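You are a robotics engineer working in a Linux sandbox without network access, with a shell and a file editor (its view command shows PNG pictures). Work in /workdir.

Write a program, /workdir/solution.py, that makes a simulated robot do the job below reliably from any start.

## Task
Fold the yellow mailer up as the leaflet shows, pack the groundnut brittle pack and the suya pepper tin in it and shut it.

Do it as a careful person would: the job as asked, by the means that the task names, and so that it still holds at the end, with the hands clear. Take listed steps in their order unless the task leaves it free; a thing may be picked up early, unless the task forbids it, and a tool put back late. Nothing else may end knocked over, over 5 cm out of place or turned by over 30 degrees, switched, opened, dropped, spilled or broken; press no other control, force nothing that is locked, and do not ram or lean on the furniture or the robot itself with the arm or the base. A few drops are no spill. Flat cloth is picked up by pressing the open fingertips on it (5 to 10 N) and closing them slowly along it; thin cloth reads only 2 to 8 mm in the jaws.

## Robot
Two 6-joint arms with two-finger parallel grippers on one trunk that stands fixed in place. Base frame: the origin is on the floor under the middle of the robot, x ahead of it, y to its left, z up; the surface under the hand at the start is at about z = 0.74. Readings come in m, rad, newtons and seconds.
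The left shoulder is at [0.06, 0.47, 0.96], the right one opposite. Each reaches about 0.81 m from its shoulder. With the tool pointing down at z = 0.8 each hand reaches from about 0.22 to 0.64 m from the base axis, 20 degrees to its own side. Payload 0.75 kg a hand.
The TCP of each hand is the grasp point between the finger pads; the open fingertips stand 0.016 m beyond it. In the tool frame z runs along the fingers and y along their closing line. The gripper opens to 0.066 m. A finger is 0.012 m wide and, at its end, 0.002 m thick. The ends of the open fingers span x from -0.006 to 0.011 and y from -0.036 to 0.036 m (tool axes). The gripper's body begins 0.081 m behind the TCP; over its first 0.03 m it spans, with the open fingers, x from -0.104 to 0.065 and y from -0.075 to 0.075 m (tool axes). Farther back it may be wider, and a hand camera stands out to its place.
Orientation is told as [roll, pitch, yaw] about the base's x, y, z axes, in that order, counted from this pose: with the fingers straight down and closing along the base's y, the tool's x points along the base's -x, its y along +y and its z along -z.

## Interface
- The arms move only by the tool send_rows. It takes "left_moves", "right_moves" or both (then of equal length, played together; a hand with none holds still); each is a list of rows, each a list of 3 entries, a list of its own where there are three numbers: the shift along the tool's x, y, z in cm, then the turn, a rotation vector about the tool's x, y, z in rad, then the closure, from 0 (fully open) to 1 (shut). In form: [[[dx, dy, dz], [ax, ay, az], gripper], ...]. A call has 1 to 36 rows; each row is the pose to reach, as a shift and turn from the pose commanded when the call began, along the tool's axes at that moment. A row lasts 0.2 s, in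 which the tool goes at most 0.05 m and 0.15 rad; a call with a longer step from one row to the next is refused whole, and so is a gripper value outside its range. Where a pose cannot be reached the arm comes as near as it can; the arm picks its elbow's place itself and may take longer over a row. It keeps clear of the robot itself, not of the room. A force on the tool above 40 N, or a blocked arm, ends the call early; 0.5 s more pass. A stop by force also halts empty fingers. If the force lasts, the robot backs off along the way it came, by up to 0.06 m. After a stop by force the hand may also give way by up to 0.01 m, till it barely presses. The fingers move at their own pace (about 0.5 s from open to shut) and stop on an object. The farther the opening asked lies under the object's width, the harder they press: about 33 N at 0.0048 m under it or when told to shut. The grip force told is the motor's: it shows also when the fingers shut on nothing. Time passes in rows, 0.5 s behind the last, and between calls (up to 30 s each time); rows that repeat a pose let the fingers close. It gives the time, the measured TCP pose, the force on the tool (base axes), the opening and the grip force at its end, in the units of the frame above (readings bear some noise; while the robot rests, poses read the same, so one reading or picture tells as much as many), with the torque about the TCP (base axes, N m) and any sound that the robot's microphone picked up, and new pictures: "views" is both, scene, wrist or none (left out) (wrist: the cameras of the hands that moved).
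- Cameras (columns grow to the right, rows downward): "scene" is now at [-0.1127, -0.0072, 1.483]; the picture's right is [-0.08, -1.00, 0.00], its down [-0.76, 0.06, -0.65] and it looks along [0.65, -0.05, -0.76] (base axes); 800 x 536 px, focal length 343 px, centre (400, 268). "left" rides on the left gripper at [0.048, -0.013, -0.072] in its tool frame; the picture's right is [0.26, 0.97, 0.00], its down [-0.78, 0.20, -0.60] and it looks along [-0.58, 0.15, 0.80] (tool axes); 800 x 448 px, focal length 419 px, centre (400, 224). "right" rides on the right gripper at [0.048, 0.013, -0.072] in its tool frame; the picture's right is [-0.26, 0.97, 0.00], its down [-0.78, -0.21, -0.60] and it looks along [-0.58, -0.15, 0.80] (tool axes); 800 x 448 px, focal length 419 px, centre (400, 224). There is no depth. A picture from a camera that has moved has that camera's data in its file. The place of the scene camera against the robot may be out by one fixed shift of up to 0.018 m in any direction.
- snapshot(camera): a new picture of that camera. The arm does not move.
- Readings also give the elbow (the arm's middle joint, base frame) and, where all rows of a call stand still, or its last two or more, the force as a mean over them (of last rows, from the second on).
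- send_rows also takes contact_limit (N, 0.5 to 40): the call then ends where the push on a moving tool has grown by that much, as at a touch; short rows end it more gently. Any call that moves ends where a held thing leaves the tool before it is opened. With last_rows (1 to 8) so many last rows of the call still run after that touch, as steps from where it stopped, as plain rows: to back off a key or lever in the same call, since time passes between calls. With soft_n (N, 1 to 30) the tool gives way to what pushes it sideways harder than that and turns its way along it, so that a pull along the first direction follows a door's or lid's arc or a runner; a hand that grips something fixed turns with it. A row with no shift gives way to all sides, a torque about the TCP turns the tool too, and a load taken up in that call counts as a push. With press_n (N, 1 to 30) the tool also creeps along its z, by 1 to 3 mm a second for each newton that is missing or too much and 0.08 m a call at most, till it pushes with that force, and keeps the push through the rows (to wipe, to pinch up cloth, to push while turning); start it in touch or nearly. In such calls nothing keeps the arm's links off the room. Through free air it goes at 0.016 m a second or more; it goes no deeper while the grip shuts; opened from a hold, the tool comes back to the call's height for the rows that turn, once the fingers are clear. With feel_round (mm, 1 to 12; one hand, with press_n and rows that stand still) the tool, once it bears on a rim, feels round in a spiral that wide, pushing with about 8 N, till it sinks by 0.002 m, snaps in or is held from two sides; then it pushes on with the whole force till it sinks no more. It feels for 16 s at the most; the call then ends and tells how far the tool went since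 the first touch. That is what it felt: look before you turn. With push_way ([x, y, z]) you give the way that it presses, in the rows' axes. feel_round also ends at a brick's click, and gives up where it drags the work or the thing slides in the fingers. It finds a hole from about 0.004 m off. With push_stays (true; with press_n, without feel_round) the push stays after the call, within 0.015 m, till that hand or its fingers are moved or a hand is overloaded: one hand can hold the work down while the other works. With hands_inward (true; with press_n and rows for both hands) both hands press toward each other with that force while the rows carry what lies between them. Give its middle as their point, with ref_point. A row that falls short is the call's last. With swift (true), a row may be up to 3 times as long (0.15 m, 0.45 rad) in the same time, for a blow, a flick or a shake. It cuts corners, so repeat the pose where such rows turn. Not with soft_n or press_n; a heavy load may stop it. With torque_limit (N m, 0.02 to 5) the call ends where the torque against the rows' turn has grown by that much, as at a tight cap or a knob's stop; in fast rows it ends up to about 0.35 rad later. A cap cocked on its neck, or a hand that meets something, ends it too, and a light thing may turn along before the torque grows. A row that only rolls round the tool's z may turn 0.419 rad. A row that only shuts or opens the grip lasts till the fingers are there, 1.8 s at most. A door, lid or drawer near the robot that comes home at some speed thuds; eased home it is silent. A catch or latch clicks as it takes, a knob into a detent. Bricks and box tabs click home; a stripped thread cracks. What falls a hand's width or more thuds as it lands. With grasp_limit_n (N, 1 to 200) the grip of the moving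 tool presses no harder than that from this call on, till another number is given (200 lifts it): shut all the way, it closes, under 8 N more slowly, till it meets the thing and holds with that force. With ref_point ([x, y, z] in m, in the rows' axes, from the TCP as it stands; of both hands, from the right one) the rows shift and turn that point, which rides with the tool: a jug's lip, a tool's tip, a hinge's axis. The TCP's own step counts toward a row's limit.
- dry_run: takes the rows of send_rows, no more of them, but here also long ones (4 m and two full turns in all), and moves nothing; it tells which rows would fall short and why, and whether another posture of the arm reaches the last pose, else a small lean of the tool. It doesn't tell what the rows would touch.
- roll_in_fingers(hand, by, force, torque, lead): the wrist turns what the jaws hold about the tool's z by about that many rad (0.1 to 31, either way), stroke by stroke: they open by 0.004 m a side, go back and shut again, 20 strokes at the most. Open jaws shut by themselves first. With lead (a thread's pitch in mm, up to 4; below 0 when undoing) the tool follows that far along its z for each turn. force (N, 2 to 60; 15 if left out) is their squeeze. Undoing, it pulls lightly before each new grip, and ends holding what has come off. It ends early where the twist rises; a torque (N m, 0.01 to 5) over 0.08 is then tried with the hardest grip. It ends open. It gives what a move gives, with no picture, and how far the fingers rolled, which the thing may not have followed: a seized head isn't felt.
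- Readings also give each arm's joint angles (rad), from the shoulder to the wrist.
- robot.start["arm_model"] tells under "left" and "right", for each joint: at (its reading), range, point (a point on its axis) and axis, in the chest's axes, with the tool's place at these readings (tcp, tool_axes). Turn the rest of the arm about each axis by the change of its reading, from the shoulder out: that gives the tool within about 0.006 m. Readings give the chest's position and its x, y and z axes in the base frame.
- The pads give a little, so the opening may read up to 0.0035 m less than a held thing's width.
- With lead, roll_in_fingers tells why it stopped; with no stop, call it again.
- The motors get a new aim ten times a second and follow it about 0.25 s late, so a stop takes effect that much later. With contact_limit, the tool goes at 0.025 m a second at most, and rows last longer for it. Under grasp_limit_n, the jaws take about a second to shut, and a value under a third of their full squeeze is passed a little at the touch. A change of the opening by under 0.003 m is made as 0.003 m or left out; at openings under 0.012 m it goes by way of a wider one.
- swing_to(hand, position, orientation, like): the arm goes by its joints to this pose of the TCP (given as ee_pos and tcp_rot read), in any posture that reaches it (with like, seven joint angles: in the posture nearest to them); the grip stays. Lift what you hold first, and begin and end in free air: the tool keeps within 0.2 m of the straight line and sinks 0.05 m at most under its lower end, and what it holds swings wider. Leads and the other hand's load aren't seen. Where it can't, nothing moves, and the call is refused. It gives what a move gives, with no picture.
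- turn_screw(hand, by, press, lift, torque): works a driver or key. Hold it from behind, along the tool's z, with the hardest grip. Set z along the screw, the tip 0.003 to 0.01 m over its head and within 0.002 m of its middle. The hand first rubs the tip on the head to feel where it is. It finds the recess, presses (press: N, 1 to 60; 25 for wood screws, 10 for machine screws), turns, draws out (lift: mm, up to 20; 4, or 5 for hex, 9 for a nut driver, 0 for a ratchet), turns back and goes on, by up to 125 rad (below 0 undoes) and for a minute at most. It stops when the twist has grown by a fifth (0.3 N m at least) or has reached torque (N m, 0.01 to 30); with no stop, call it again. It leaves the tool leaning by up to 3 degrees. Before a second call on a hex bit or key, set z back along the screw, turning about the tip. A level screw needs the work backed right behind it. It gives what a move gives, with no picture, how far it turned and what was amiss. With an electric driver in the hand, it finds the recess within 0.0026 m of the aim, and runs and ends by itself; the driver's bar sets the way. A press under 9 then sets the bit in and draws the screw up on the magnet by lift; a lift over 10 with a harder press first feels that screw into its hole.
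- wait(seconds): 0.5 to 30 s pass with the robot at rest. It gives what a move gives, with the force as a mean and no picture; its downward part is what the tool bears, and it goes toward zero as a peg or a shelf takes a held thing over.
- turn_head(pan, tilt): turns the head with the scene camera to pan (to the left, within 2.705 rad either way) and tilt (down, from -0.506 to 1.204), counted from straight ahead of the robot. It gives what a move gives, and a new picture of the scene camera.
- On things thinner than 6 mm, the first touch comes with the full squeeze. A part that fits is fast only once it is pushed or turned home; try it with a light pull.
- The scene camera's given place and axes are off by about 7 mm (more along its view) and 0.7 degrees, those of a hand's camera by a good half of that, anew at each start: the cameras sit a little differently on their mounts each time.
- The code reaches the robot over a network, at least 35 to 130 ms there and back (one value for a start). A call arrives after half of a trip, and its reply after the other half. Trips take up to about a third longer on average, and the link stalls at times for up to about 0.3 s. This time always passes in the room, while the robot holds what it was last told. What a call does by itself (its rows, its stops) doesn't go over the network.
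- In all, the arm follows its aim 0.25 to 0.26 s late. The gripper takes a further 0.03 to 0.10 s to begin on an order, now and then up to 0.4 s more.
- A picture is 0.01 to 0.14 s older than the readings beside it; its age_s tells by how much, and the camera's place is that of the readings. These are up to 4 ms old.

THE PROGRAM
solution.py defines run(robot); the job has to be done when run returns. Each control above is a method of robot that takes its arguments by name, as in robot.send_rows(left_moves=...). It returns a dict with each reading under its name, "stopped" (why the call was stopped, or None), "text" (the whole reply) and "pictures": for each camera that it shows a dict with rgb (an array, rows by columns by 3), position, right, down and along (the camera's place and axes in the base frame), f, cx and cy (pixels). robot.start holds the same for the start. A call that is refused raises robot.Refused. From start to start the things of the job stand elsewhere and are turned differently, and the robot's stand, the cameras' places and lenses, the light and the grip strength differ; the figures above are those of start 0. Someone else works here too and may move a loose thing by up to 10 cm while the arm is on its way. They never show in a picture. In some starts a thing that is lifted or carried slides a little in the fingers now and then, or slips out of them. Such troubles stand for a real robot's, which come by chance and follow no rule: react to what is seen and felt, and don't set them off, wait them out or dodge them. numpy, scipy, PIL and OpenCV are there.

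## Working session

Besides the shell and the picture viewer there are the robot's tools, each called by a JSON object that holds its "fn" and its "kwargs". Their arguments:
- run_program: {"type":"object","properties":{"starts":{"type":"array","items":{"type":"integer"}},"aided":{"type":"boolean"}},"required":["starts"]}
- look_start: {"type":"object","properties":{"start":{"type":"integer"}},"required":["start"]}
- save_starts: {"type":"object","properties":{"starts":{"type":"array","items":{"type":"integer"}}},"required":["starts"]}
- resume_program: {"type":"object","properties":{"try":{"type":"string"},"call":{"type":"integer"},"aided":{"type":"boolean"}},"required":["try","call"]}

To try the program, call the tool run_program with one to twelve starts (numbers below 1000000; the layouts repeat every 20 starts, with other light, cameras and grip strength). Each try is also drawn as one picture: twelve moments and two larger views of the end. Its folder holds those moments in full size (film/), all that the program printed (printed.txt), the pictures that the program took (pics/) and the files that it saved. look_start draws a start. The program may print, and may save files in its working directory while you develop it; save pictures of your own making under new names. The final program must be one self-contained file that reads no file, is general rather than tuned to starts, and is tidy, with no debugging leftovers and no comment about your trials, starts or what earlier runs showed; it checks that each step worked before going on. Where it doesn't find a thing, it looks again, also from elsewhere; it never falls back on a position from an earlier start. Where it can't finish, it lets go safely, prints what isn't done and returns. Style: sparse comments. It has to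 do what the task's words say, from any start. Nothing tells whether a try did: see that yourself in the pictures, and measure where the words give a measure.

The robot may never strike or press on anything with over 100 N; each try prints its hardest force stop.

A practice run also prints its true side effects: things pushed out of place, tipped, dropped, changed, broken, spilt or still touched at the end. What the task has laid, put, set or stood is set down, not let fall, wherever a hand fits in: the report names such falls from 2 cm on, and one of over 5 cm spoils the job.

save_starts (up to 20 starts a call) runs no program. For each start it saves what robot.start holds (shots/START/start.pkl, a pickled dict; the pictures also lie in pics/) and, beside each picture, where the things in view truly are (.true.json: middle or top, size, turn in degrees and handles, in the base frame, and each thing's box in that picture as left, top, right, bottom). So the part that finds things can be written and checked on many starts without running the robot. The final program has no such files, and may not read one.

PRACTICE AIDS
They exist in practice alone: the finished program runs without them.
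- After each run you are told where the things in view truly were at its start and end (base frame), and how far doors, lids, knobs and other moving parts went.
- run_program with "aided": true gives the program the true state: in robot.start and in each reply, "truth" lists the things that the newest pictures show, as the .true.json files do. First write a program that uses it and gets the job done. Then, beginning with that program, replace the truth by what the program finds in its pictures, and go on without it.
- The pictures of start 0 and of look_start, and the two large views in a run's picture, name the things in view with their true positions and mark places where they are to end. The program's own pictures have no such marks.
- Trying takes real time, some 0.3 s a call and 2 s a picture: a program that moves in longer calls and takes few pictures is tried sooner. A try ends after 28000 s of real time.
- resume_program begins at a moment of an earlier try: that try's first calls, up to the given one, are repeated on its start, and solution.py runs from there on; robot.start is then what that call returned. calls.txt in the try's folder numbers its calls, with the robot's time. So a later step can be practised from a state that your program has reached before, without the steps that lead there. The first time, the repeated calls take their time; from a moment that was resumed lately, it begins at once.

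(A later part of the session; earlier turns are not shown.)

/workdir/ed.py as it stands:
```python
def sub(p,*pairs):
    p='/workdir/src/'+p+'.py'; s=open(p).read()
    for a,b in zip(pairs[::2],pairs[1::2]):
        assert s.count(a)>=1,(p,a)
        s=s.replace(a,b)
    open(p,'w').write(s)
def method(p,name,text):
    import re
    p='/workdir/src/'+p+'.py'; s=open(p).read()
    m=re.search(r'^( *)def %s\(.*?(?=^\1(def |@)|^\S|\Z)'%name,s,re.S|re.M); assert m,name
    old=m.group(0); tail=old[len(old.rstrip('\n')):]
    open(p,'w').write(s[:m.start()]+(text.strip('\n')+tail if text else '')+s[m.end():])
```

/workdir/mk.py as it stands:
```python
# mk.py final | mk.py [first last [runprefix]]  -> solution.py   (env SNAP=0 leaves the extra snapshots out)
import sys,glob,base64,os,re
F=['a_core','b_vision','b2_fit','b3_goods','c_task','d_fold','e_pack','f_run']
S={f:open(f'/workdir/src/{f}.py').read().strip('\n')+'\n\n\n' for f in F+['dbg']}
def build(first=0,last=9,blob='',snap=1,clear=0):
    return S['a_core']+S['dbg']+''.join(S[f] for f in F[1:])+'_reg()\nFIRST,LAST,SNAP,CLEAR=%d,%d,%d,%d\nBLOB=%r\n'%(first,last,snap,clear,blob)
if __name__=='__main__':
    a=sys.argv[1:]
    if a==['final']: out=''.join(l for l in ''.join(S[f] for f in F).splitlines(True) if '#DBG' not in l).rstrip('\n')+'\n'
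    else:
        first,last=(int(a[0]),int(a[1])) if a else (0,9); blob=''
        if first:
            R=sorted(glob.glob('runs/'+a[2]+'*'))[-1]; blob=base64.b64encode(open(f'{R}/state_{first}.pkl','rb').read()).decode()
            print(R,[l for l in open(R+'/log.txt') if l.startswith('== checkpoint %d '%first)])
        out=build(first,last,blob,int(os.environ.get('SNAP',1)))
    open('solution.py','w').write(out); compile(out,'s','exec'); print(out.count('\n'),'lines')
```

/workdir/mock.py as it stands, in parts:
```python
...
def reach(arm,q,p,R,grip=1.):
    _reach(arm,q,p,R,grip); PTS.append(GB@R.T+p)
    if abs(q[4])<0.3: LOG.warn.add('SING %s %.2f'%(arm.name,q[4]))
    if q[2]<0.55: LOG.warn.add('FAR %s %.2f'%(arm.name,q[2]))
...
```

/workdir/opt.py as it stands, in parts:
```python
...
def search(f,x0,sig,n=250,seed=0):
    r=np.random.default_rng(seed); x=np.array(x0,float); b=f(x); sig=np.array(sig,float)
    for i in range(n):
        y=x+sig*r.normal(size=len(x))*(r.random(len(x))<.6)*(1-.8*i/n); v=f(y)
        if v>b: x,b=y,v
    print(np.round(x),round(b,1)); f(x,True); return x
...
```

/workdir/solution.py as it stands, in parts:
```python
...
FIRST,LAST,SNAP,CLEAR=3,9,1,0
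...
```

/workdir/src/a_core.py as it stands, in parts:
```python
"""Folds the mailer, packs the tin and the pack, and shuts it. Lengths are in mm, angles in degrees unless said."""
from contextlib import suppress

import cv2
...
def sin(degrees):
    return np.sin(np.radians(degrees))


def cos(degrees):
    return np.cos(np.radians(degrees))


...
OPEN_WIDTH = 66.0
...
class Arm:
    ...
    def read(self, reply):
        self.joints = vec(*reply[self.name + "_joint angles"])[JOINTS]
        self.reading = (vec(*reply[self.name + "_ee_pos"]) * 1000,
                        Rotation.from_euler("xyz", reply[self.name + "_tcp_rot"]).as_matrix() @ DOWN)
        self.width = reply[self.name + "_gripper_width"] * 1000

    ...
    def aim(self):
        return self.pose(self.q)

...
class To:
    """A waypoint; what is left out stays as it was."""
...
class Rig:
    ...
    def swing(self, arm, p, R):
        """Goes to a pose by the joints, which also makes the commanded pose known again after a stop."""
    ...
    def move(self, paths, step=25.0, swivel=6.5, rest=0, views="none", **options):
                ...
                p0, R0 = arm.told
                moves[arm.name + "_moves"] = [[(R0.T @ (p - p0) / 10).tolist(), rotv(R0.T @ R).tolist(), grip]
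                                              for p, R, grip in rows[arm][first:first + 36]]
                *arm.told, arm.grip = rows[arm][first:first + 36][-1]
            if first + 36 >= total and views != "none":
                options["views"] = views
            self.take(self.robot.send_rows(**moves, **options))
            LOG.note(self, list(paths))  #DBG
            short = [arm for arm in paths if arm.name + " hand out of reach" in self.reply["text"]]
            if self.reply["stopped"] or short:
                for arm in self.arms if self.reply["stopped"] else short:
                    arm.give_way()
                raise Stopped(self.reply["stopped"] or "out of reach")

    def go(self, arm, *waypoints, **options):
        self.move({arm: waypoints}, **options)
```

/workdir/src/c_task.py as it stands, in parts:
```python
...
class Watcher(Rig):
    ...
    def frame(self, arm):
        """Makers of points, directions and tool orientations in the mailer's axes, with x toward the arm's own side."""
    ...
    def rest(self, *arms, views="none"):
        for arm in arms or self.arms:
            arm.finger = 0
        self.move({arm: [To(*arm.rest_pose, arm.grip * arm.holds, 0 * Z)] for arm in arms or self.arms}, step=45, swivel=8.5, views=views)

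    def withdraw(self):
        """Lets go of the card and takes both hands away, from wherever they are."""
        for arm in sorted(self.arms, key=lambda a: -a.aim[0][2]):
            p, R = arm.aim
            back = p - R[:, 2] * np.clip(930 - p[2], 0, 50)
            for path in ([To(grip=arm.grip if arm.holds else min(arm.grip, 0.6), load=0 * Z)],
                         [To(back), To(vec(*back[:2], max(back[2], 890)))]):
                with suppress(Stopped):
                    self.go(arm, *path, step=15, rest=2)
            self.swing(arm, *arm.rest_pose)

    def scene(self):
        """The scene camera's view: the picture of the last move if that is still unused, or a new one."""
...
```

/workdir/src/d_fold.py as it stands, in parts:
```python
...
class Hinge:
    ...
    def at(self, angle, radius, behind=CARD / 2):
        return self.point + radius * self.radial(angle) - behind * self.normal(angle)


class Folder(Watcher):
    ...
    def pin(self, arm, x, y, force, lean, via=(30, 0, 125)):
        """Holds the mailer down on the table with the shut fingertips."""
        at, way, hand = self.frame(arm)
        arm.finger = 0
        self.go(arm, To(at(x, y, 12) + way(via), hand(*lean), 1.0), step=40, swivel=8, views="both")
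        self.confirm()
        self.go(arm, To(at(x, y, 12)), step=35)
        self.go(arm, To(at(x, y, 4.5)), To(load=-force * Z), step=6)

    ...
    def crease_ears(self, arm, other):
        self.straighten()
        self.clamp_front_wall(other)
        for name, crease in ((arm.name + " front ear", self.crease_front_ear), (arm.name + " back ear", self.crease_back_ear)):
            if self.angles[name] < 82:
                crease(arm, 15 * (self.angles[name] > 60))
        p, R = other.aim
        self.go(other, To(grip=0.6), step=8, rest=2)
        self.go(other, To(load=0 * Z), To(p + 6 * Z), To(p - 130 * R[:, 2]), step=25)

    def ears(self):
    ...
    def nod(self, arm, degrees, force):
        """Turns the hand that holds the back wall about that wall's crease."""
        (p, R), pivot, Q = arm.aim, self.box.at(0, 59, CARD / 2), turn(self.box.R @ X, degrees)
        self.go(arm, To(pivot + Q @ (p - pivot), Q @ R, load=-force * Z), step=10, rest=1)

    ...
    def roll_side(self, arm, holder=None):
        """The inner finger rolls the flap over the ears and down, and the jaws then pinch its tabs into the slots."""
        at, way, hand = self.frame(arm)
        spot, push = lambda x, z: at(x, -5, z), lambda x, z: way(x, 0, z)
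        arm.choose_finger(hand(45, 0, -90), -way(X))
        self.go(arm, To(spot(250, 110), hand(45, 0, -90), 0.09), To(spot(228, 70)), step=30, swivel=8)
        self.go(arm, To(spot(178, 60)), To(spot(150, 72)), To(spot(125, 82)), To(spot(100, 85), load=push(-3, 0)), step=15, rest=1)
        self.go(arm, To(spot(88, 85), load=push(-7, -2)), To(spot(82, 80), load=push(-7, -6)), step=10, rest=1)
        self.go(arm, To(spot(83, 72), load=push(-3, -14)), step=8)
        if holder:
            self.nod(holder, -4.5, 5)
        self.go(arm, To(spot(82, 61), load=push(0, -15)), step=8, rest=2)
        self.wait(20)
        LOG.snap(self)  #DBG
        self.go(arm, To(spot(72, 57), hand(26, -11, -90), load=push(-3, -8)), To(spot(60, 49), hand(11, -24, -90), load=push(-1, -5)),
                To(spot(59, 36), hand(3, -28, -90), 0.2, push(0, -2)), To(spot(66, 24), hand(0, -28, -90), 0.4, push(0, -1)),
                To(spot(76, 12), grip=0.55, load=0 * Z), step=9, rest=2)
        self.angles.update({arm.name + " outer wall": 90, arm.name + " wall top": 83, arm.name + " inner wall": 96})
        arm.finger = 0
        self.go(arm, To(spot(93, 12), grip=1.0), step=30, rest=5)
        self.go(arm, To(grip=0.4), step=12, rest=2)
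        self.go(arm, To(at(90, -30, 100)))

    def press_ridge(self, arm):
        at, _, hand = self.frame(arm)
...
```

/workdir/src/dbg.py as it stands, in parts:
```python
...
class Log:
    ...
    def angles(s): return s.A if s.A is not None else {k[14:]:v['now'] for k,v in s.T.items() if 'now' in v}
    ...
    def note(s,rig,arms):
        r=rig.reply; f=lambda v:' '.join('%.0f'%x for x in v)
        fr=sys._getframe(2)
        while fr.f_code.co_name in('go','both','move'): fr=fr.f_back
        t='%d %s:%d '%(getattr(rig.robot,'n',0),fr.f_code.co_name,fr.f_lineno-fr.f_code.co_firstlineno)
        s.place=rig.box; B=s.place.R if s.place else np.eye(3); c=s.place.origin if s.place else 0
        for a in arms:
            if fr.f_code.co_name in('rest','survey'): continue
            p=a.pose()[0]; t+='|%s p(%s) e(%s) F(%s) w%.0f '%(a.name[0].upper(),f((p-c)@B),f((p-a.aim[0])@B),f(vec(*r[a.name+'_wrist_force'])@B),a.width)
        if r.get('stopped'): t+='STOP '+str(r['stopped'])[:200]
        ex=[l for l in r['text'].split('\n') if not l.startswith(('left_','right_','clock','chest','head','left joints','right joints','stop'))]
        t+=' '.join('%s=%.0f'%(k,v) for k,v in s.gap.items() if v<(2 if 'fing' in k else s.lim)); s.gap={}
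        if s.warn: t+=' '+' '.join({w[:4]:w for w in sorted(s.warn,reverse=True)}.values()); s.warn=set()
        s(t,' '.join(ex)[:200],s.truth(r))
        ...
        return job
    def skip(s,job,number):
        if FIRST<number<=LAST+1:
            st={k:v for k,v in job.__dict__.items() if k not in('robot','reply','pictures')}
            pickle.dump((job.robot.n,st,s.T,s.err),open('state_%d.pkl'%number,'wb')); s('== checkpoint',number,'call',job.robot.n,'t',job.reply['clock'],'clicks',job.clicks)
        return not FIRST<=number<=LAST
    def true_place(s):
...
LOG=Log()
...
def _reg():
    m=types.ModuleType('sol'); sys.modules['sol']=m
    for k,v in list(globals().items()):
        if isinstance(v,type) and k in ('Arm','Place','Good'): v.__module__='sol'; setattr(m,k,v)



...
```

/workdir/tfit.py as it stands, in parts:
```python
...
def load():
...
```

```bash
cd /workdir; python3 - <<'E'
import pickle
for n in (190,191):
    d=pickle.load(open(f'runs/055_start0/look_{n}.pkl','rb')); print({k:v for k,v in d[-1].items()})
E
sed -n '/^PANELS/,/^def fit_/p' src/b2_fit.py src/b_vision.py | head -70; cat runs/055_start0/calls.txt | sed -n '222,240p' | cut -c1-150
```

```text
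{'front wall': 86.8, 'right front ear': 89.6, 'left front ear': 90.5, 'left back ear': 87.4, 'right outer wall': 89.9, 'left lid wing': 0.2, 'left outer wall': 0.0, 'left wall top': -0.0, 'left inner wall': 0.1, 'right wall top': 69.4, 'back wall': 82.8, 'right inner wall': 109.0, 'tuck flap': -1.5, 'right back ear': 89.4, 'lid': -14.3, 'right lid wing': -1.1}
{'front wall': 86.8, 'right front ear': 89.6, 'left front ear': 90.5, 'left back ear': 87.4, 'right outer wall': 89.9, 'left lid wing': 0.2, 'left outer wall': 0.0, 'left wall top': -0.0, 'left inner wall': 0.1, 'right wall top': 69.4, 'back wall': 82.8, 'right inner wall': 109.0, 'tuck flap': -1.3, 'right back ear': 89.4, 'lid': -14.3, 'right lid wing': -1.1}
PANELS = {
    "base": (None, (0, 0), (0, 0), [(-98.2, -59), (98.2, -59), (98.2, 59), (-98.2, 59)]),
    "front wall": ("base", (0, -59), (0, -1), [(95, -59), (-95, -59), *BLANK[-3:], *OUTLINE[:4]]),
    "back wall": ("base", (0, 59), (0, 1), [(-95, 59), (95, 59), (95, 123.9), (-95, 123.9)]),
    "lid": ("back wall", (0, 123.9), (0, 1), [(-86.9, 123.9), (86.9, 123.9), (86.9, 238.4), (-86.9, 238.4)]),
    "tuck flap": ("lid", (0, 238.4), (0, 1), BLANK[39:50])}
for _side, _s in (("right", 1), ("left", -1)):
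    for _name, _parent, _x, _corners in (
            ("front ear", "front wall", 95, [(95, -62), *OUTLINE[4:9]]),
            ("back ear", "back wall", 95, [(95, 62), *OUTLINE[25:30]]),
            ("lid wing", "lid", 86.9, [(86.9, 126.6), *OUTLINE[30:38]]),
            ("outer wall", "base", 98.2, [(98.2, 60.6), (98.2, -60.6), (163.3, -60.6), (163.3, 60.6)]),
            ("wall top", _side + " outer wall", 163.3, [(163.3, 56.7), (163.3, -56.7), (170.1, -56.4), (170.1, 56.4)]),
            ("inner wall", _side + " wall top", 170.1, [(170.1, 56.4), (170.1, -56.4), *OUTLINE[12:22]])):
        PANELS[f"{_side} {_name}"] = _parent, (_s * _x, 0), (_s, 0), (np.array(_corners) * [_s, 1])[::_s]


def fold(angles):
    """For each panel, the rotation and the shift that take it from the flat blank to where these angles put it."""
    frames = {"base": (np.eye(3), np.zeros(3))}
    for name, (parent, point, out, _) in PANELS.items():
        if parent:
            R, t = frames[parent]
            Q, point = turn(np.cross(vec(*out, 0), Z), angles.get(name, 0)), vec(*point, CARD / 2)
            frames[name] = R @ Q, t + R @ (point - Q @ point)
    return frames


def edge_samples(polygon, spacing=3.0):
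    points, along = [], []
    for a, b in zip(polygon, np.roll(polygon, -1, 0)):
        length = np.linalg.norm(b - a)
        count = int((length - 3) / spacing)
        for f in (np.arange(count) + 0.5) / max(count, 1):
            points.append(a + unit(b - a) * (1.5 + f * (length - 3)))
            along.append(unit(b - a))
    return np.array(points).reshape(-1, 2), np.array(along).reshape(-1, 2)


class Place:
    """Where the mailer's base lies on the table."""

    def __init__(self, x, y, yaw):
        self.values = vec(x, y, yaw)
        self.origin, self.R = vec(x, y, TABLE), turn(Z, yaw)

    def at(self, *p):
        return self.origin + self.R @ vec(*p)

    def points(self, local):
        return self.origin + np.asarray(local, float) @ self.R.T

    def local(self, p):
        return (p - self.origin) @ self.R


def search_blank(view):
    """The rough place of the flat blank, by sliding its outline over the picture as seen from above."""
    cell = 4.0
    xs, ys = np.arange(-100, 1000, cell), np.arange(-640, 640, cell)
    grid = np.stack([*np.meshgrid(xs, ys), np.full((len(ys), len(xs)), TABLE + CARD)], -1)
    pixels = view.project(grid).astype(np.float32)
    soft = cv2.remap(view.soft, pixels[..., 0], pixels[..., 1], cv2.INTER_LINEAR)
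    yellow = soft[..., 1] - soft[..., 2]
    middle = (np.abs(grid[..., 0] - 400) < 250) & (np.abs(grid[..., 1]) < 300)
    level = np.percentile(yellow[middle], 92)
    colourless = soft.max(2) - soft.min(2) < 0.2 * level
    evidence = np.where(yellow > 0.6 * level, 1, np.where(colourless, 0, -1)).astype(np.float32)
    best = (0, None)
    for yaw in range(-180, 180, 3):
```

```bash
cd /workdir; python3 - <<'E'
from PIL import Image
a=Image.open('runs/055_start0/pics/224_right.png'); b=Image.open('runs/055_start0/pics/223_scene.png').crop((270,230,570,420)).resize((707,448),Image.LANCZOS)
m=Image.new('RGB',(1507,448)); m.paste(a,(0,0)); m.paste(b,(800,0)); m.save('m1.png')
E
```

```text
(no output)
```

View /workdir/m1.png

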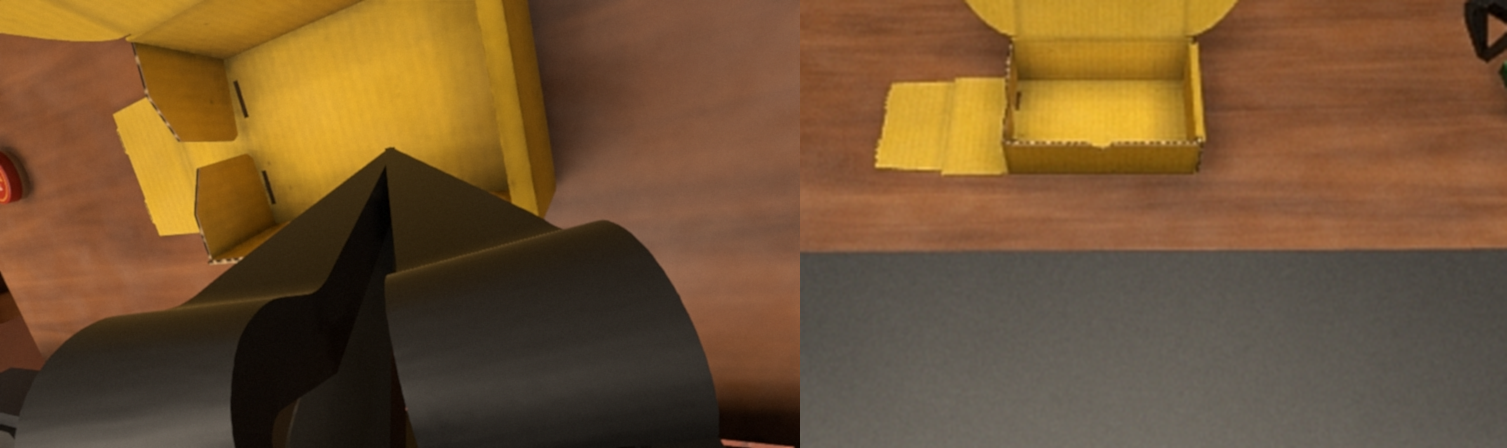

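```bash
cd /workdir; python3 - <<'E'
from ed import *
sub('a_core','''            short = [arm for arm in paths if arm.name + " hand out of reach" in self.reply["text"]]
''','''            short = [arm for arm in paths if re.search(arm.name + r" hand out of reach.*short by (?!0\\.0 m)", self.reply["text"])]
''','from contextlib import suppress\n','import re\nfrom contextlib import suppress\n')
sub('c_task','''            self.swing(arm, *arm.rest_pose)

    def scene''','''            arm.finger = 0
            self.swing(arm, *arm.rest_pose)

    def scene''')
sub('d_fold','''        self.go(other, To(grip=0.6), step=8, rest=2)
        self.go(other, To(load=0 * Z), To(p + 6 * Z), To(p - 130 * R[:, 2]), step=25)
''','''        self.go(other, To(load=0 * Z), To(grip=0.6), step=10, rest=2)
        self.go(other, To(p + 6 * Z), To(p - 130 * R[:, 2]))
''','''        self.go(arm, To(spot(93, 12), grip=1.0), step=30, rest=5)
''','''        LOG.mark(self, arm.name)  #DBG
        for width in (22, 17, 13, 11, 10, 9, 8, 7, 6, 5, 3):
            self.go(arm, To(spot(99.7 - max(width, 9) / 2, 12), grip=1 - width / OPEN_WIDTH), step=30, rest=5)
            LOG.side(arm, width)  #DBG
''','''        self.go(arm, To(grip=0.4), step=12, rest=2)
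        self.go(arm, To(at(90, -30, 100)))
''','''        self.go(arm, To(grip=0.4), step=12, rest=2)
        LOG.side(arm, 40)  #DBG
        self.go(arm, To(at(90, -30, 100)))
''')
sub('dbg','''    def skip(s,job,number):
        if FIRST<number<=LAST+1:
            st={k:v for k,v in job.__dict__.items() if k not in('robot','reply','pictures')}
            pickle.dump((job.robot.n,st,s.T,s.err),open('state_%d.pkl'%number,'wb')); s('== checkpoint',number,'call',job.robot.n,'t',job.reply['clock'],'clicks',job.clicks)
''','''    def mark(s,job,name):
        st={k:v for k,v in job.__dict__.items() if k not in('robot','reply','pictures')}
        if not hasattr(job.robot,'rows'): pickle.dump((job.robot.n,st,s.T,s.err),open('state_%s.pkl'%name,'wb')); s('== checkpoint',name,'call',job.robot.n,'t',job.reply['clock'],'clicks',job.clicks)
    def side(s,arm,tag):
        if s.T:
            a=s.angles(); o,t,i=[a[arm.name+k] for k in(' outer wall',' wall top',' inner wall')]
            s('    tab',tag,'w%.1f g%.0f'%(arm.width,s.reply[arm.name+'_gripper_force']),o,t,i,'X %.2f z %.2f'%(98.2+65.1*cos(o)+6.8*cos(o+t)+63.9*cos(o+t+i),1.5+65.1*sin(o)+6.8*sin(o+t)+63.9*sin(o+t+i)-1.7))
    def skip(s,job,number):
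        if EXP:
            if not number: experiment(job)
            return True
        if FIRST<number<=LAST+1: s.mark(job,number)
''','''        r=rig.reply; f=''','''        s.reply=r=rig.reply; f=''',"if not hasattr(job.robot,'rows'): pickle","if isinstance(job.robot,Counted): pickle")
s=open('mk.py').read()
s=s.replace("def build(first=0,last=9,blob='',snap=1,clear=0):","def build(first=0,last=9,blob='',snap=1,clear=0,exp=''):").replace("+'_reg()\\n","+exp+'\\nEXP=%d\\n'%bool(exp)+'_reg()\\n")
s=s.replace("""    else:
        first,last""","""    elif a[0]=='exp':
        R=sorted(glob.glob('runs/'+a[2]+'*'))[-1]; print(R,[l for l in open(R+'/log.txt') if l.startswith('== checkpoint %s '%a[1])])
        out=build(0,0,base64.b64encode(open(f'{R}/state_{a[1]}.pkl','rb').read()).decode(),exp=open(a[3]).read())
    else:
        first,last""").replace("# mk.py final |","# mk.py exp MARK runprefix file.py | mk.py final |")
open('mk.py','w').write(s)
E
python3 mock.py 0 354 0 -90 2>&1 | head -2; python3 mk.py 5 6 055
```

```text
[89, 87, 170, 99, 48, 53, 48] 211
crease_front_ear:6 DECK right 14
runs/055_start0 ['== checkpoint 5 call 136 t 363.6 clicks 0\n']
1730 lines
```

{"fn": "resume_program", "kwargs": {"try": "055_start0", "call": 183, "aided": true}}

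```text
start 0: the program ran to its end; ended at 575 s after 33 calls; force stops 0; side effects: parcel left inner is still touched; picture: runs/056_start0/film.png
truly, at the start (base frame, m): yellow mailer middle [0.38, -0.142, 0.741], turned -28.0 degrees; groundnut brittle pack middle [0.423, -0.402, 0.749], turned 6.0 degrees; yellow mailer inside top [0.382, -0.139, 0.743], turned -28.0 degrees; suya pepper tin middle [0.564, 0.239, 0.749], turned -50.0 degrees; yellow mailer front wall middle [0.338, -0.223, 0.741], turned to 0.0 degrees (shut 90.0, open 0.0); yellow mailer right front ear middle [0.445, -0.279, 0.741], turned to -0.0 degrees (shut 90.0, open 0.0); yellow mailer left front ear middle [0.231, -0.165, 0.741], turned to -0.0 degrees (shut 90.0, open 0.0); yellow mailer left back ear middle [0.316, -0.006, 0.741], turned to 0.0 degrees (shut 90.0, open 0.0); yellow mailer right outer wall middle [0.496, -0.204, 0.741], turned to -0.0 degrees (shut 90.0, open 0.0); yellow mailer left lid wing middle [0.368, 0.07, 0.741], turned to 0.0 degrees (shut 90.0, open 0.0); yellow mailer left outer wall middle [0.265, -0.081, 0.741], turned to -0.0 degrees (shut 90.0, open 0.0); yellow mailer left wall top middle [0.233, -0.064, 0.741], turned to 0.0 degrees (shut 90.0, open 0.0); yellow mailer left inner wall middle [0.202, -0.048, 0.741], turned to 0.0 degrees (shut 90.0, open 0.0); yellow mailer right wall top middle [0.528, -0.221, 0.741], turned to 0.0 degrees (shut 90.0, open 0.0); yellow mailer back wall middle [0.423, -0.061, 0.741], turned to -0.0 degrees (shut 90.0, open 0.0); yellow mailer right inner wall middle [0.559, -0.237, 0.741], turned to 0.0 degrees (shut 90.0, open 0.0)
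truly, at the end (base frame, m): yellow mailer middle [0.315, -0.363, 0.752], turned -1.0 degrees; groundnut brittle pack middle [0.393, -0.46, 0.749], turned 6.0 degrees; yellow mailer inside top [0.315, -0.359, 0.753], turned -1.0 degrees; suya pepper tin middle [0.402, 0.45, 0.749], turned 0.0 degrees; yellow mailer right inner wall middle [0.432, -0.363, 0.814], turned to 60.7 degrees (shut 90.0, open 0.0); yellow mailer lid middle [0.324, -0.209, 0.825], turned to -15.2 degrees (shut 90.0, open 0.0); yellow mailer back wall middle [0.318, -0.281, 0.773], turned to 47.3 degrees (shut 90.0, open 0.0); yellow mailer left back ear middle [0.224, -0.3, 0.799], turned to 86.9 degrees (shut 90.0, open 0.0); yellow mailer front wall middle [0.317, -0.423, 0.786], turned to 86.7 degrees (shut 90.0, open 0.0); yellow mailer left inner wall middle [0.167, -0.358, 0.851], turned to 1.6 degrees (shut 90.0, open 0.0); yellow mailer right back ear middle [0.422, -0.302, 0.781], turned to 73.5 degrees (shut 90.0, open 0.0); yellow mailer left front ear middle [0.224, -0.395, 0.794], turned to 91.1 degrees (shut 90.0, open 0.0); yellow mailer right front ear middle [0.412, -0.398, 0.777], turned to 91.1 degrees (shut 90.0, open 0.0); yellow mailer left lid wing middle [0.214, -0.209, 0.838], turned to 8.8 degrees (shut 90.0, open 0.0); yellow mailer right wall top middle [0.459, -0.364, 0.793], turned to 40.8 degrees (shut 90.0, open 0.0); yellow mailer left outer wall middle [0.201, -0.36, 0.789], turned to 54.0 degrees (shut 90.0, open 0.0)
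truly, parts that move: yellow mailer front wall turns from 90 (shut) to 0 (open) degrees: 0 at the start, 0 to 150.7 on the way, 86.7 at the end; yellow mailer right front ear turns from 90 (shut) to 0 (open) degrees: -0 at the start, -37.8 to 170.2 on the way, 91.1 at the end; yellow mailer left front ear turns from 90 (shut) to 0 (open) degrees: -0 at the start, -37.8 to 169.3 on the way, 91.1 at the end; yellow mailer left back ear turns from 90 (shut) to 0 (open) degrees: 0 at the start, 0 to 166.7 on the way, 86.9 at the end; yellow mailer right outer wall turns from 90 (shut) to 0 (open) degrees: -0 at the start, -0 to 90.5 on the way, 50.5 at the end; yellow mailer left lid wing turns from 90 (shut) to 0 (open) degrees: 0 at the start, -0.6 to 8.8 on the way, 8.8 at the end; yellow mailer left outer wall turns from 90 (shut) to 0 (open) degrees: -0 at the start, -0 to 91 on the way, 54 at the end; yellow mailer left wall top turns from 90 (shut) to 0 (open) degrees: 0 at the start, -0.1 to 4.6 on the way, 3.8 at the end
Could not raise the back wall and roll one side in: it did not work in 3 tries. Not done: raise the back wall and roll one side in; roll the other side in; pack the goods; fold the lid's wings and flap; shut the lid.
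```

{"fn": "resume_program", "kwargs": {"try": "055_start0", "call": 136, "aided": true}}

```text
start 0: the program ran to its end; ended at 613 s after 96 calls; force stops 1, the hardest at 40 N; side effects: none; picture: runs/057_start0/film.png
truly, at the start (base frame, m): yellow mailer middle [0.38, -0.142, 0.741], turned -28.0 degrees; groundnut brittle pack middle [0.423, -0.402, 0.749], turned 6.0 degrees; yellow mailer inside top [0.382, -0.139, 0.743], turned -28.0 degrees; suya pepper tin middle [0.564, 0.239, 0.749], turned -50.0 degrees; yellow mailer front wall middle [0.338, -0.223, 0.741], turned to 0.0 degrees (shut 90.0, open 0.0); yellow mailer right front ear middle [0.445, -0.279, 0.741], turned to -0.0 degrees (shut 90.0, open 0.0); yellow mailer left front ear middle [0.231, -0.165, 0.741], turned to -0.0 degrees (shut 90.0, open 0.0); yellow mailer left back ear middle [0.316, -0.006, 0.741], turned to 0.0 degrees (shut 90.0, open 0.0); yellow mailer right outer wall middle [0.496, -0.204, 0.741], turned to -0.0 degrees (shut 90.0, open 0.0); yellow mailer left lid wing middle [0.368, 0.07, 0.741], turned to 0.0 degrees (shut 90.0, open 0.0); yellow mailer left outer wall middle [0.265, -0.081, 0.741], turned to -0.0 degrees (shut 90.0, open 0.0); yellow mailer left wall top middle [0.233, -0.064, 0.741], turned to 0.0 degrees (shut 90.0, open 0.0); yellow mailer left inner wall middle [0.202, -0.048, 0.741], turned to 0.0 degrees (shut 90.0, open 0.0); yellow mailer right wall top middle [0.528, -0.221, 0.741], turned to 0.0 degrees (shut 90.0, open 0.0); yellow mailer back wall middle [0.423, -0.061, 0.741], turned to -0.0 degrees (shut 90.0, open 0.0); yellow mailer right inner wall middle [0.559, -0.237, 0.741], turned to 0.0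 degrees (shut 90.0, open 0.0)
truly, at the end (base frame, m): yellow mailer middle [0.434, -0.004, 0.759], turned -77.0 degrees; groundnut brittle pack middle [0.393, -0.46, 0.749], turned 6.0 degrees; yellow mailer inside top [0.439, -0.003, 0.759], turned -77.0 degrees; suya pepper tin middle [0.402, 0.45, 0.749], turned 0.0 degrees; yellow mailer left inner wall middle [0.39, 0.194, 0.759], turned to 0.2 degrees (shut 90.0, open 0.0); yellow mailer left wall top middle [0.398, 0.159, 0.759], turned to 0.1 degrees (shut 90.0, open 0.0); yellow mailer right wall top middle [0.48, -0.136, 0.81], turned to 47.7 degrees (shut 90.0, open 0.0); yellow mailer left outer wall middle [0.406, 0.124, 0.759], turned to 0.1 degrees (shut 90.0, open 0.0); yellow mailer right front ear middle [0.434, -0.101, 0.797], turned to 89.3 degrees (shut 90.0, open 0.0); yellow mailer right inner wall middle [0.478, -0.106, 0.826], turned to 55.9 degrees (shut 90.0, open 0.0); yellow mailer right outer wall middle [0.468, -0.118, 0.783], turned to 51.1 degrees (shut 90.0, open 0.0); yellow mailer left back ear middle [0.486, 0.107, 0.778], turned to 87.1 degrees (shut 90.0, open 0.0); yellow mailer left lid wing middle [0.579, 0.143, 0.777], turned to 0.2 degrees (shut 90.0, open 0.0); yellow mailer front wall middle [0.389, -0.014, 0.806], turned to 90.9 degrees (shut 90.0, open 0.0); yellow mailer right back ear middle [0.529, -0.083, 0.778], turned to 83.7 degrees (shut 90.0, open 0.0); yellow mailer back wall middle [0.519, 0.015, 0.755], turned to 40.2 degrees (shut 90.0, open 0.0)
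truly, parts that move: yellow mailer front wall turns from 90 (shut) to 0 (open) degrees: 0 at the start, 0 to 150.7 on the way, 90.9 at the end; yellow mailer right front ear turns from 90 (shut) to 0 (open) degrees: -0 at the start, -37.8 to 170.2 on the way, 89.3 at the end; yellow mailer left front ear turns from 90 (shut) to 0 (open) degrees: -0 at the start, -37.8 to 169.3 on the way, 90.6 at the end; yellow mailer left back ear turns from 90 (shut) to 0 (open) degrees: 0 at the start, 0 to 166.7 on the way, 87.1 at the end; yellow mailer right outer wall turns from 90 (shut) to 0 (open) degrees: -0 at the start, -0 to 90.4 on the way, 51.1 at the end; yellow mailer left lid wing turns from 90 (shut) to 0 (open) degrees: 0 at the start, 0 to 0.3 on the way, 0.2 at the end; yellow mailer left outer wall turns from 90 (shut) to 0 (open) degrees: -0 at the start, -0.2 to 0.3 on the way, 0.1 at the end; yellow mailer left wall top turns from 90 (shut) to 0 (open) degrees: 0 at the start, -0.1 to 0.1 on the way, 0.1 at the end
Could not raise the back wall and roll one side in: it did not work in 3 tries. Not done: raise the back wall and roll one side in; roll the other side in; pack the goods; fold the lid's wings and flap; shut the lid.
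```

```bash
cd /workdir; ./lg 057 170 | sed -n '/bend_lid_back:6/,$p' | grep -v "rest:3\|pin:[46]\|catch_edge:5\|withdraw\|roll_side:21" | head -48
```

```text
168 bend_lid_back:6 |R p(151 16 226) e(1 -1 2) F(-7 3 0) w0   # lid=-15 tuck=-2 
  look1 r0 q0.91 (361 9 -88) d(0.3 0.2 -0.1) B=93/92 lid=-16/-15
171 catch_edge:6 |R p(239 -1 0) e(7 -1 0) F(13 -7 13) w66   
172 raise_side:8 |R p(176 2 73) e(-4 2 1) F(-5 7 -3) w66   # M(359 8 741)y-88 t0 ro=1 
173 raise_side:11 |R p(81 -3 116) e(-4 -3 3) F(4 -5 2) w66   
174 raise_side:12 |R p(250 2 82) e(-0 2 2) F(-2 6 -4) w66   
  look1 r0 q0.92 (363 9 -87) d(1.1 1.7 0.2) ro=-4/1
176 catch_edge:6 |R p(236 -1 0) e(4 -1 0) F(12 -8 11) w66   
177 raise_side:8 |R p(181 1 73) e(1 1 1) F(-2 6 -3) w66   # lbe=89 ro=17 rt=33 ri=22 
178 raise_side:11 |R p(82 -2 114) e(-3 -2 1) F(6 -5 2) w66   # ro=79 rt=27 ri=15 
179 raise_side:12 |R p(249 2 81) e(-1 2 1) F(-2 6 -4) w66   # rt=15 ri=8 
  look1 r0 q0.80 (360 10 -88) d(-0.3 -1.3 -0.4) ro=43/79
180 roll_side:5 |R p(227 -5 71) e(-1 0 1) F(2 -5 2) w60   # ro=36 
181 roll_side:6 |R p(96 -5 86) e(-4 -0 1) F(5 -5 4) w60   # rbe=89 ro=87 rt=18 ri=9 
182 roll_side:7 |R p(79 -6 79) e(-3 -1 -1) F(9 -4 6) w60   # rbe=90 ro=90 rt=43 ri=20 rw=-3 
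183 roll_side:8 |R p(78 -6 71) e(-5 -1 -1) F(-2 -2 13) w62   # lbe=88 rt=60 ri=23 rw=-1 
184 nod:3 |L p(-93 26 32) e(-0 -2 -3) F(-2 -1 -0) w2   # B=88 lbe=89 rbe=89 ro=85 rt=89 ri=18 
185 roll_side:11 |R p(81 -7 54) e(-1 -2 -7) F(-0 -1 9) w61   # M(359 8 742)y-88 t0 rfe=89 ro=89 rt=98 ri=36 
snap # M(360 7 743)y-89 t1 ri=40 
188 roll_side:14 |R p(73 -4 15) e(-3 1 3) F(-2 0 4) w30   # M(362 6 744)y-88 t1 F=87 B=86 rfe=90 ro=90 ri=63 
== checkpoint right call 188 t 521.3 clicks 0
    tab 22 w23.0 g9 89.0 86.9 78.6 X 75.48 z 3.80
    tab 17 w17.6 g6 89.2 75.8 95.3 X 81.77 z 3.67
STOPPED stopped in row 4 (right hand): the held thing left the tool; the commanded pose is now the measured one
  look1 r0 q0.91 (365 10 -88) d(0.8 0.6 0.2) B=84/83 lid=-16/-14 ro=90/90 rt=68/69 ri=92/109
  look2 r0 q0.89 (365 10 -88) d(1.2 0.4 0.4) 
201 pin:7 |R p(39 27 8) e(1 3 4) F(9 -5 29) w0   # M(362 11 741)y-89 t0 rt=70 
202 raise_back_wall:11 |L p(-120 17 123) e(-0 1 -0) F(-6 -3 2) w27   
203 raise_back_wall:12 |L p(-96 27 37) e(-1 0 -1) F(3 1 3) w27   
204 raise_back_wall:13 |L p(-96 26 36) e(-1 -1 -2) F(-2 -2 3) w2   # lbe=89 
205 raise_back_wall:16 |L p(-91 25 35) e(4 14 27) F(-3 -1 2) w2 STOP stopped in row 13 (left hand): the force on the tool passed its limit at 40 N (the readings are from 
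STOPPED stopped in row 13 (left hand): the force on the tool passed its limit at 40 N (the readings are from after the stop); the commanded pose is now the measured one
  look1 r0 q0.89 (357 -13 -89) d(-4.6 -11.8 -1.4) B=11/43 lid=-14/-14 ro=77/52 rt=1/48 ri=1/56
  look2 r0 q0.90 (358 -14 -89) d(-3.6 -11.2 -1.4) 
215 pin:7 |R p(40 24 2) e(2 -0 -3) F(6 -6 27) w0   # M(434 -5 758)y-77 t16 
216 raise_back_wall:11 |L p(-117 74 128) e(3 -1 0) F(-7 -7 -1) w26   
217 raise_back_wall:12 |L p(-94 84 45) e(1 -1 2) F(3 2 3) w26   
218 raise_back_wall:13 |L p(-95 83 41) e(-0 -2 -2) F(-5 -5 2) w0   
STOPPED the ear is not in the fingers
  look1 r35 q0.65 (409 1 -86) d(-4.8 -27.1 -9.0) B=85/40 lid=-4/-14 ro=82/51 rt=0/48 ri=0/56
FAILED raise the back wall and roll one side in it did not work in 3 tries
```

```bash
cd /workdir; ./lg 057 260 | sed -n '/checkpoint right/,/look1/p' | cut -c1-260; grep -c . runs/057*/calls.txt; head -3 runs/057*/calls.txt | cut -c1-200
```

```text
== checkpoint right call 188 t 521.3 clicks 0
189 roll_side:21 |R p(87 -3 15) e(-1 2 3) F(4 -3 7) w23   # M(363 9 744)y-88 t2 B=85 rfe=89 lbe=90 ro=89 rt=87 ri=79 
    tab 22 w23.0 g9 89.0 86.9 78.6 X 75.48 z 3.80
190 roll_side:21 |R p(90 -2 15) e(-1 3 3) F(-6 2 -1) w18   # M(364 9 744)y-88 t2 rfe=90 rt=76 ri=95 
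    tab 17 w17.6 g6 89.2 75.8 95.3 X 81.77 z 3.67
191 roll_side:21 |R p(94 -3 13) e(1 2 1) F(-1 -0 -1) w13 STOP stopped in row 4 (right hand): the held thing left the tool; the commanded pose is now the measured one  # M(363 10 744)y-89 t2 ro=90 rt=70 ri=109 
STOPPED stopped in row 4 (right hand): the held thing left the tool; the commanded pose is now the measured one
192 withdraw:8 |L p(-94 32 37) e(0 1 1) F(1 0 -0) w27   # M(363 9 741)y-89 t0 B=83 lbe=88 rt=69 
193 withdraw:8 |L p(-93 7 150) e(1 -1 -0) F(-1 1 -5) w27   # lid=-14 tuck=-1 
194 withdraw:10 |L p(-320 -19 184) e(1 1 -6) F(4 6 -1) w27   
195 withdraw:8 |R p(93 -3 14) e(-1 -0 0) F(2 -1 1) w27   
196 withdraw:8 |R p(93 -26 147) e(-1 0 -3) F(0 -1 -4) w27   # M(362 9 741)y-89 t0 lbe=87 
197 withdraw:10 |R p(339 -41 185) e(-0 0 -5) F(-3 6 -0) w27   
  look1 r0 q0.91 (365 10 -88) d(0.8 0.6 0.2) B=84/83 lid=-16/-14 ro=90/90 rt=68/69 ri=92/109
232
1 2.5 s swing_to
2 4.0 s swing_to
3 5.2 s turn_head
```

```bash
cd /workdir; for r in 040 041 042 043 044; do echo == $r; grep " rt=\| ri=" runs/${r}_*/log.txt | sed -e 's/e([^)]*)//; s/# M([^)]*)y-*[0-9]* //; s/ l[fbi][ed]=-*[0-9]*//g; s/ rw=-*[0-9]*//; s/ tuck=-*[0-9]*//' | awk '/ri=(1[0-9][0-9]|[6-9][0-9])/' | tail -11 | cut -c1-130; done
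```

```text
== 040
124 r4 |R p(44 -5 65)  F(6 -4 6) w60   t0 F=84 B=92 rfe=92 rbe=91 ro=90 rt=25 ri=76 
125 r5 |R p(50 -5 44)  F(5 -2 4) w50   t0 F=84 B=92 rfe=92 rbe=91 ro=91 rt=24 ri=100 
126 r6 |R p(67 -2 30)  F(2 -1 4) w33   t0 F=84 B=92 rfe=92 rbe=91 ro=90 rt=24 ri=125 
127 r7 |R p(82 -2 24)  F(-6 2 1) w16   t0 F=84 B=91 rfe=90 rbe=91 ro=90 rt=44 ri=126 
128 r8 |R p(93 -2 24)  F(-7 5 -7) w8   t0 F=84 B=91 rfe=90 rbe=91 ro=90 rt=57 ri=122 
129 r9 |R p(94 -2 24)  F(10 -6 22) w8   t0 F=84 B=91 rfe=90 rbe=91 ro=90 rt=59 ri=121 
130 r10 |R p(93 -1 23)  F(15 -9 32) w8   t0 F=84 B=91 rfe=90 rbe=91 ro=90 rt=60 ri=120 
131 open |R p(74 -5 22)  F(-7 4 -4) w39   t0 F=84 B=91 rfe=90 rbe=91 ro=90 rt=49 ri=113 
132 up |R p(75 -30 101)  F(-3 2 -4) w39   t0 F=84 B=92 rfe=90 rbe=91 ro=88 rt=45 ri=98 
== 041
126 r5 |R p(56 -5 40)  F(6 -3 4) w49   t0 F=84 B=91 rfe=92 rbe=91 ro=90 rt=64 ri=69 
127 r6 |R p(67 -4 29)  F(6 -3 5) w31   t0 F=84 B=91 rfe=92 rbe=91 ro=90 rt=64 ri=89 
128 r7 |R p(84 -3 21)  F(-1 1 -0) w15 STOP stopped in row 4 (right hand): the held thing left the tool; the commanded pose is now 
129 snap t0 F=84 B=91 rfe=90 rbe=91 ro=90 rt=63 ri=111 
== 042
127 r6 |R p(65 -6 27)  F(5 -1 4) w40   t0 F=84 B=91 rfe=89 rbe=91 ro=88 rt=87 ri=62 
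128 r7 |R p(77 -6 22)  F(-3 0 2) w29   t0 F=84 B=91 rfe=89 rbe=91 ro=89 rt=88 ri=76 
129 r8 |R p(95 -5 21)  F(2 -1 5) w8   t0 F=84 B=91 rfe=90 rbe=91 ro=90 rt=69 ri=111 
130 open |R p(95 -5 20)  F(-0 -0 2) w39   t0 F=84 B=91 rfe=90 rbe=91 ro=89 rt=69 ri=94 
131 up |R p(90 -29 101)  F(0 1 -4) w39   t0 F=84 B=91 rfe=90 rbe=91 ro=89 rt=69 ri=85 
== 043
125 r5 |R p(63 -6 25)  F(6 -3 4) w39   t0 F=84 B=91 rfe=92 rbe=91 ro=89 rt=81 ri=68 
126 r7 |R p(74 -5 18)  F(-3 1 3) w28   t0 F=84 B=91 rfe=90 rbe=91 ro=90 rt=84 ri=80 
127 f7 |R p(88 -5 17)  F(0 -1 5) w22   t0 F=84 B=91 rfe=90 rbe=91 ro=90 rt=83 ri=82 
128 f10 |R p(88 -6 17)  F(-0 -1 6) w22   t0 F=84 B=91 rfe=90 rbe=91 ro=90 rt=83 ri=83 
129 f13 |R p(88 -6 17)  F(0 -2 5) w22   t0 F=84 B=91 rfe=90 rbe=91 ro=90 rt=82 ri=84 
130 f16 |R p(89 -5 17)  F(-4 -1 9) w21   t0 F=84 B=91 rfe=90 rbe=91 ro=90 rt=81 ri=86 
131 f20 |R p(89 -5 17)  F(2 -3 11) w20   t0 F=84 B=91 rfe=90 rbe=91 ro=90 rt=78 ri=90 
132 f25 |R p(94 -4 16)  F(6 -3 10) w8   t0 F=84 B=91 rfe=90 rbe=91 ro=90 rt=69 ri=111 
133 open |R p(94 -4 14)  F(-0 -1 2) w39   t0 F=84 B=91 rfe=90 rbe=91 ro=90 rt=69 ri=110 
134 up |R p(89 -29 102)  F(-1 1 -4) w39   t0 F=84 B=91 rfe=90 rbe=91 ro=90 rt=68 ri=60 
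== 044
127 shut |R p(94 -4 20)  F(-11 4 -7) w8   t1 F=84 B=91 rfe=90 rbe=91 ro=90 rt=68 ri=112 
129 down |R p(94 -6 12)  F(-1 1 10) w9   t0 F=84 B=91 rfe=90 rbe=91 ro=90 rt=69 ri=111 
132 open |R p(94 -6 5)  F(-1 1 -0) w40 r:cam/F=6  t0 F=84 B=91 rfe=90 rbe=91 ro=89 rt=69 ri=97 
133 up |R p(98 -35 83)  F(0 1 -4) w40   t0 F=84 B=91 rfe=89 rbe=91 ro=89 rt=67 ri=90 
```

```bash
cd /workdir; cat > x1.py <<'E'
def experiment(s):
    arm,other=s.right,s.left
    at,way,hand=s.frame(arm)
    def t(tag): LOG.side(arm,tag); a=LOG.angles(); LOG('      B',a['back wall'],'F',a['front wall'],a['right front ear'],a['right back ear'])
    def ridge(x,f,tag):
        s.go(arm,To(at(x,-3,90),hand(6,-15,-10),0.7,0*Z),To(at(x,-3,76)),swivel=8)
        s.go(arm,To(at(x,-3,69)),To(at(x,-3,67),load=-f*Z),step=7,rest=3); t(tag)
        s.go(arm,To(load=0*Z),To(at(x,-3,90))); t('off')
    s.go(arm,To(at(93,-5,12),grip=1.0),step=30,rest=5); t('pinch')
    s.go(arm,To(grip=0.4),step=12,rest=2); t('open')
    s.go(arm,To(at(90,-30,100)))
    # look at the tabs
    s.go(arm,To(at(25,-5,95),hand(-22,-15,180-10)),swivel=8,views='wrist') if 0 else None
    ridge(92,22,'ridge')
    s.nod(other,3.5,10); t('nod')
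    ridge(92,22,'ridge B90')
    ridge(88,27,'ridge 88')
    s.go(other,To(load=0*Z),To(grip=0.6),step=12,rest=2); s.go(other,To(other.aim[0]-110*other.aim[1][:,2]),step=30); t('let go')
    ridge(92,22,'ridge free')
    s.rest(arm)
    a2,w2,h2=s.frame(other)
    s.go(other,To(a2(0,-10,110),h2(20,-15,0),0.0),swivel=8,rest=1,views='wrist')
    s.go(other,To(a2(-25,-10,55),h2(10,-15,0),0.0),swivel=8,rest=1,views='wrist'); t('view')
    s.go(other,To(a2(0,-10,130)))
E
python3 mk.py exp right 057 x1.py
```

```text
runs/057_start0 ['== checkpoint right call 188 t 521.3 clicks 0\n']
1754 lines
```

{"fn": "resume_program", "kwargs": {"try": "057_start0", "call": 188, "aided": true}}

```text
start 0: the program ran to its end; ended at 562 s after 22 calls; force stops 0; side effects: none; picture: runs/058_start0/film.png
truly, at the start (base frame, m): yellow mailer middle [0.38, -0.142, 0.741], turned -28.0 degrees; groundnut brittle pack middle [0.423, -0.402, 0.749], turned 6.0 degrees; yellow mailer inside top [0.382, -0.139, 0.743], turned -28.0 degrees; suya pepper tin middle [0.564, 0.239, 0.749], turned -50.0 degrees; yellow mailer front wall middle [0.338, -0.223, 0.741], turned to 0.0 degrees (shut 90.0, open 0.0); yellow mailer right front ear middle [0.445, -0.279, 0.741], turned to -0.0 degrees (shut 90.0, open 0.0); yellow mailer left front ear middle [0.231, -0.165, 0.741], turned to -0.0 degrees (shut 90.0, open 0.0); yellow mailer left back ear middle [0.316, -0.006, 0.741], turned to 0.0 degrees (shut 90.0, open 0.0); yellow mailer right outer wall middle [0.496, -0.204, 0.741], turned to -0.0 degrees (shut 90.0, open 0.0); yellow mailer left lid wing middle [0.368, 0.07, 0.741], turned to 0.0 degrees (shut 90.0, open 0.0); yellow mailer left outer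 wall middle [0.265, -0.081, 0.741], turned to -0.0 degrees (shut 90.0, open 0.0); yellow mailer left wall top middle [0.233, -0.064, 0.741], turned to 0.0 degrees (shut 90.0, open 0.0); yellow mailer left inner wall middle [0.202, -0.048, 0.741], turned to 0.0 degrees (shut 90.0, open 0.0); yellow mailer right wall top middle [0.528, -0.221, 0.741], turned to 0.0 degrees (shut 90.0, open 0.0); yellow mailer back wall middle [0.423, -0.061, 0.741], turned to -0.0 degrees (shut 90.0, open 0.0); yellow mailer right inner wall middle [0.559, -0.237, 0.741], turned to 0.0 degrees (shut 90.0, open 0.0)
truly, at the end (base frame, m): yellow mailer middle [0.36, 0.01, 0.742], turned -87.0 degrees; groundnut brittle pack middle [0.393, -0.46, 0.749], turned 6.0 degrees; yellow mailer inside top [0.364, 0.01, 0.743], turned -87.0 degrees; suya pepper tin middle [0.402, 0.45, 0.749], turned 0.0 degrees; yellow mailer front wall middle [0.298, 0.007, 0.774], turned to 83.6 degrees (shut 90.0, open 0.0); yellow mailer right inner wall middle [0.365, -0.098, 0.811], turned to 61.5 degrees (shut 90.0, open 0.0); yellow mailer right front ear middle [0.328, -0.087, 0.775], turned to 89.5 degrees (shut 90.0, open 0.0); yellow mailer left front ear middle [0.32, 0.103, 0.775], turned to 90.6 degrees (shut 90.0, open 0.0); yellow mailer back wall middle [0.442, 0.014, 0.765], turned to 44.8 degrees (shut 90.0, open 0.0); yellow mailer right back ear middle [0.427, -0.083, 0.782], turned to 86.9 degrees (shut 90.0, open 0.0); yellow mailer left back ear middle [0.419, 0.109, 0.782], turned to 87.3 degrees (shut 90.0, open 0.0); yellow mailer right wall top middle [0.367, -0.128, 0.796], turned to 44.7 degrees (shut 90.0, open 0.0); yellow mailer right outer wall middle [0.366, -0.109,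 0.767], turned to 51.4 degrees (shut 90.0, open 0.0); yellow mailer lid middle [0.514, 0.017, 0.817], turned to -13.4 degrees (shut 90.0, open 0.0); yellow mailer left outer wall middle [0.354, 0.141, 0.742], turned to 0.0 degrees (shut 90.0, open 0.0); yellow mailer right lid wing middle [0.52, -0.094, 0.817], turned to -1.4 degrees (shut 90.0, open 0.0)
truly, parts that move: yellow mailer front wall turns from 90 (shut) to 0 (open) degrees: 0 at the start, 0 to 86.9 on the way, 83.6 at the end; yellow mailer right front ear turns from 90 (shut) to 0 (open) degrees: -0 at the start, -0 to 91.3 on the way, 89.5 at the end; yellow mailer left front ear turns from 90 (shut) to 0 (open) degrees: -0 at the start, -0 to 91.6 on the way, 90.6 at the end; yellow mailer left back ear turns from 90 (shut) to 0 (open) degrees: 0 at the start, 0 to 90.9 on the way, 87.3 at the end; yellow mailer right outer wall turns from 90 (shut) to 0 (open) degrees: -0 at the start, -0 to 90.4 on the way, 51.4 at the end; yellow mailer left lid wing turns from 90 (shut) to 0 (open) degrees: 0 at the start, 0 to 0.2 on the way, 0.2 at the end; yellow mailer left outer wall turns from 90 (shut) to 0 (open) degrees: -0 at the start, -0 to 0.1 on the way, 0 at the end; yellow mailer left wall top turns from 90 (shut) to 0 (open) degrees: 0 at the start, -0.1 to 0 on the way, -0.1 at the end
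The mailer is folded, packed and shut.
```

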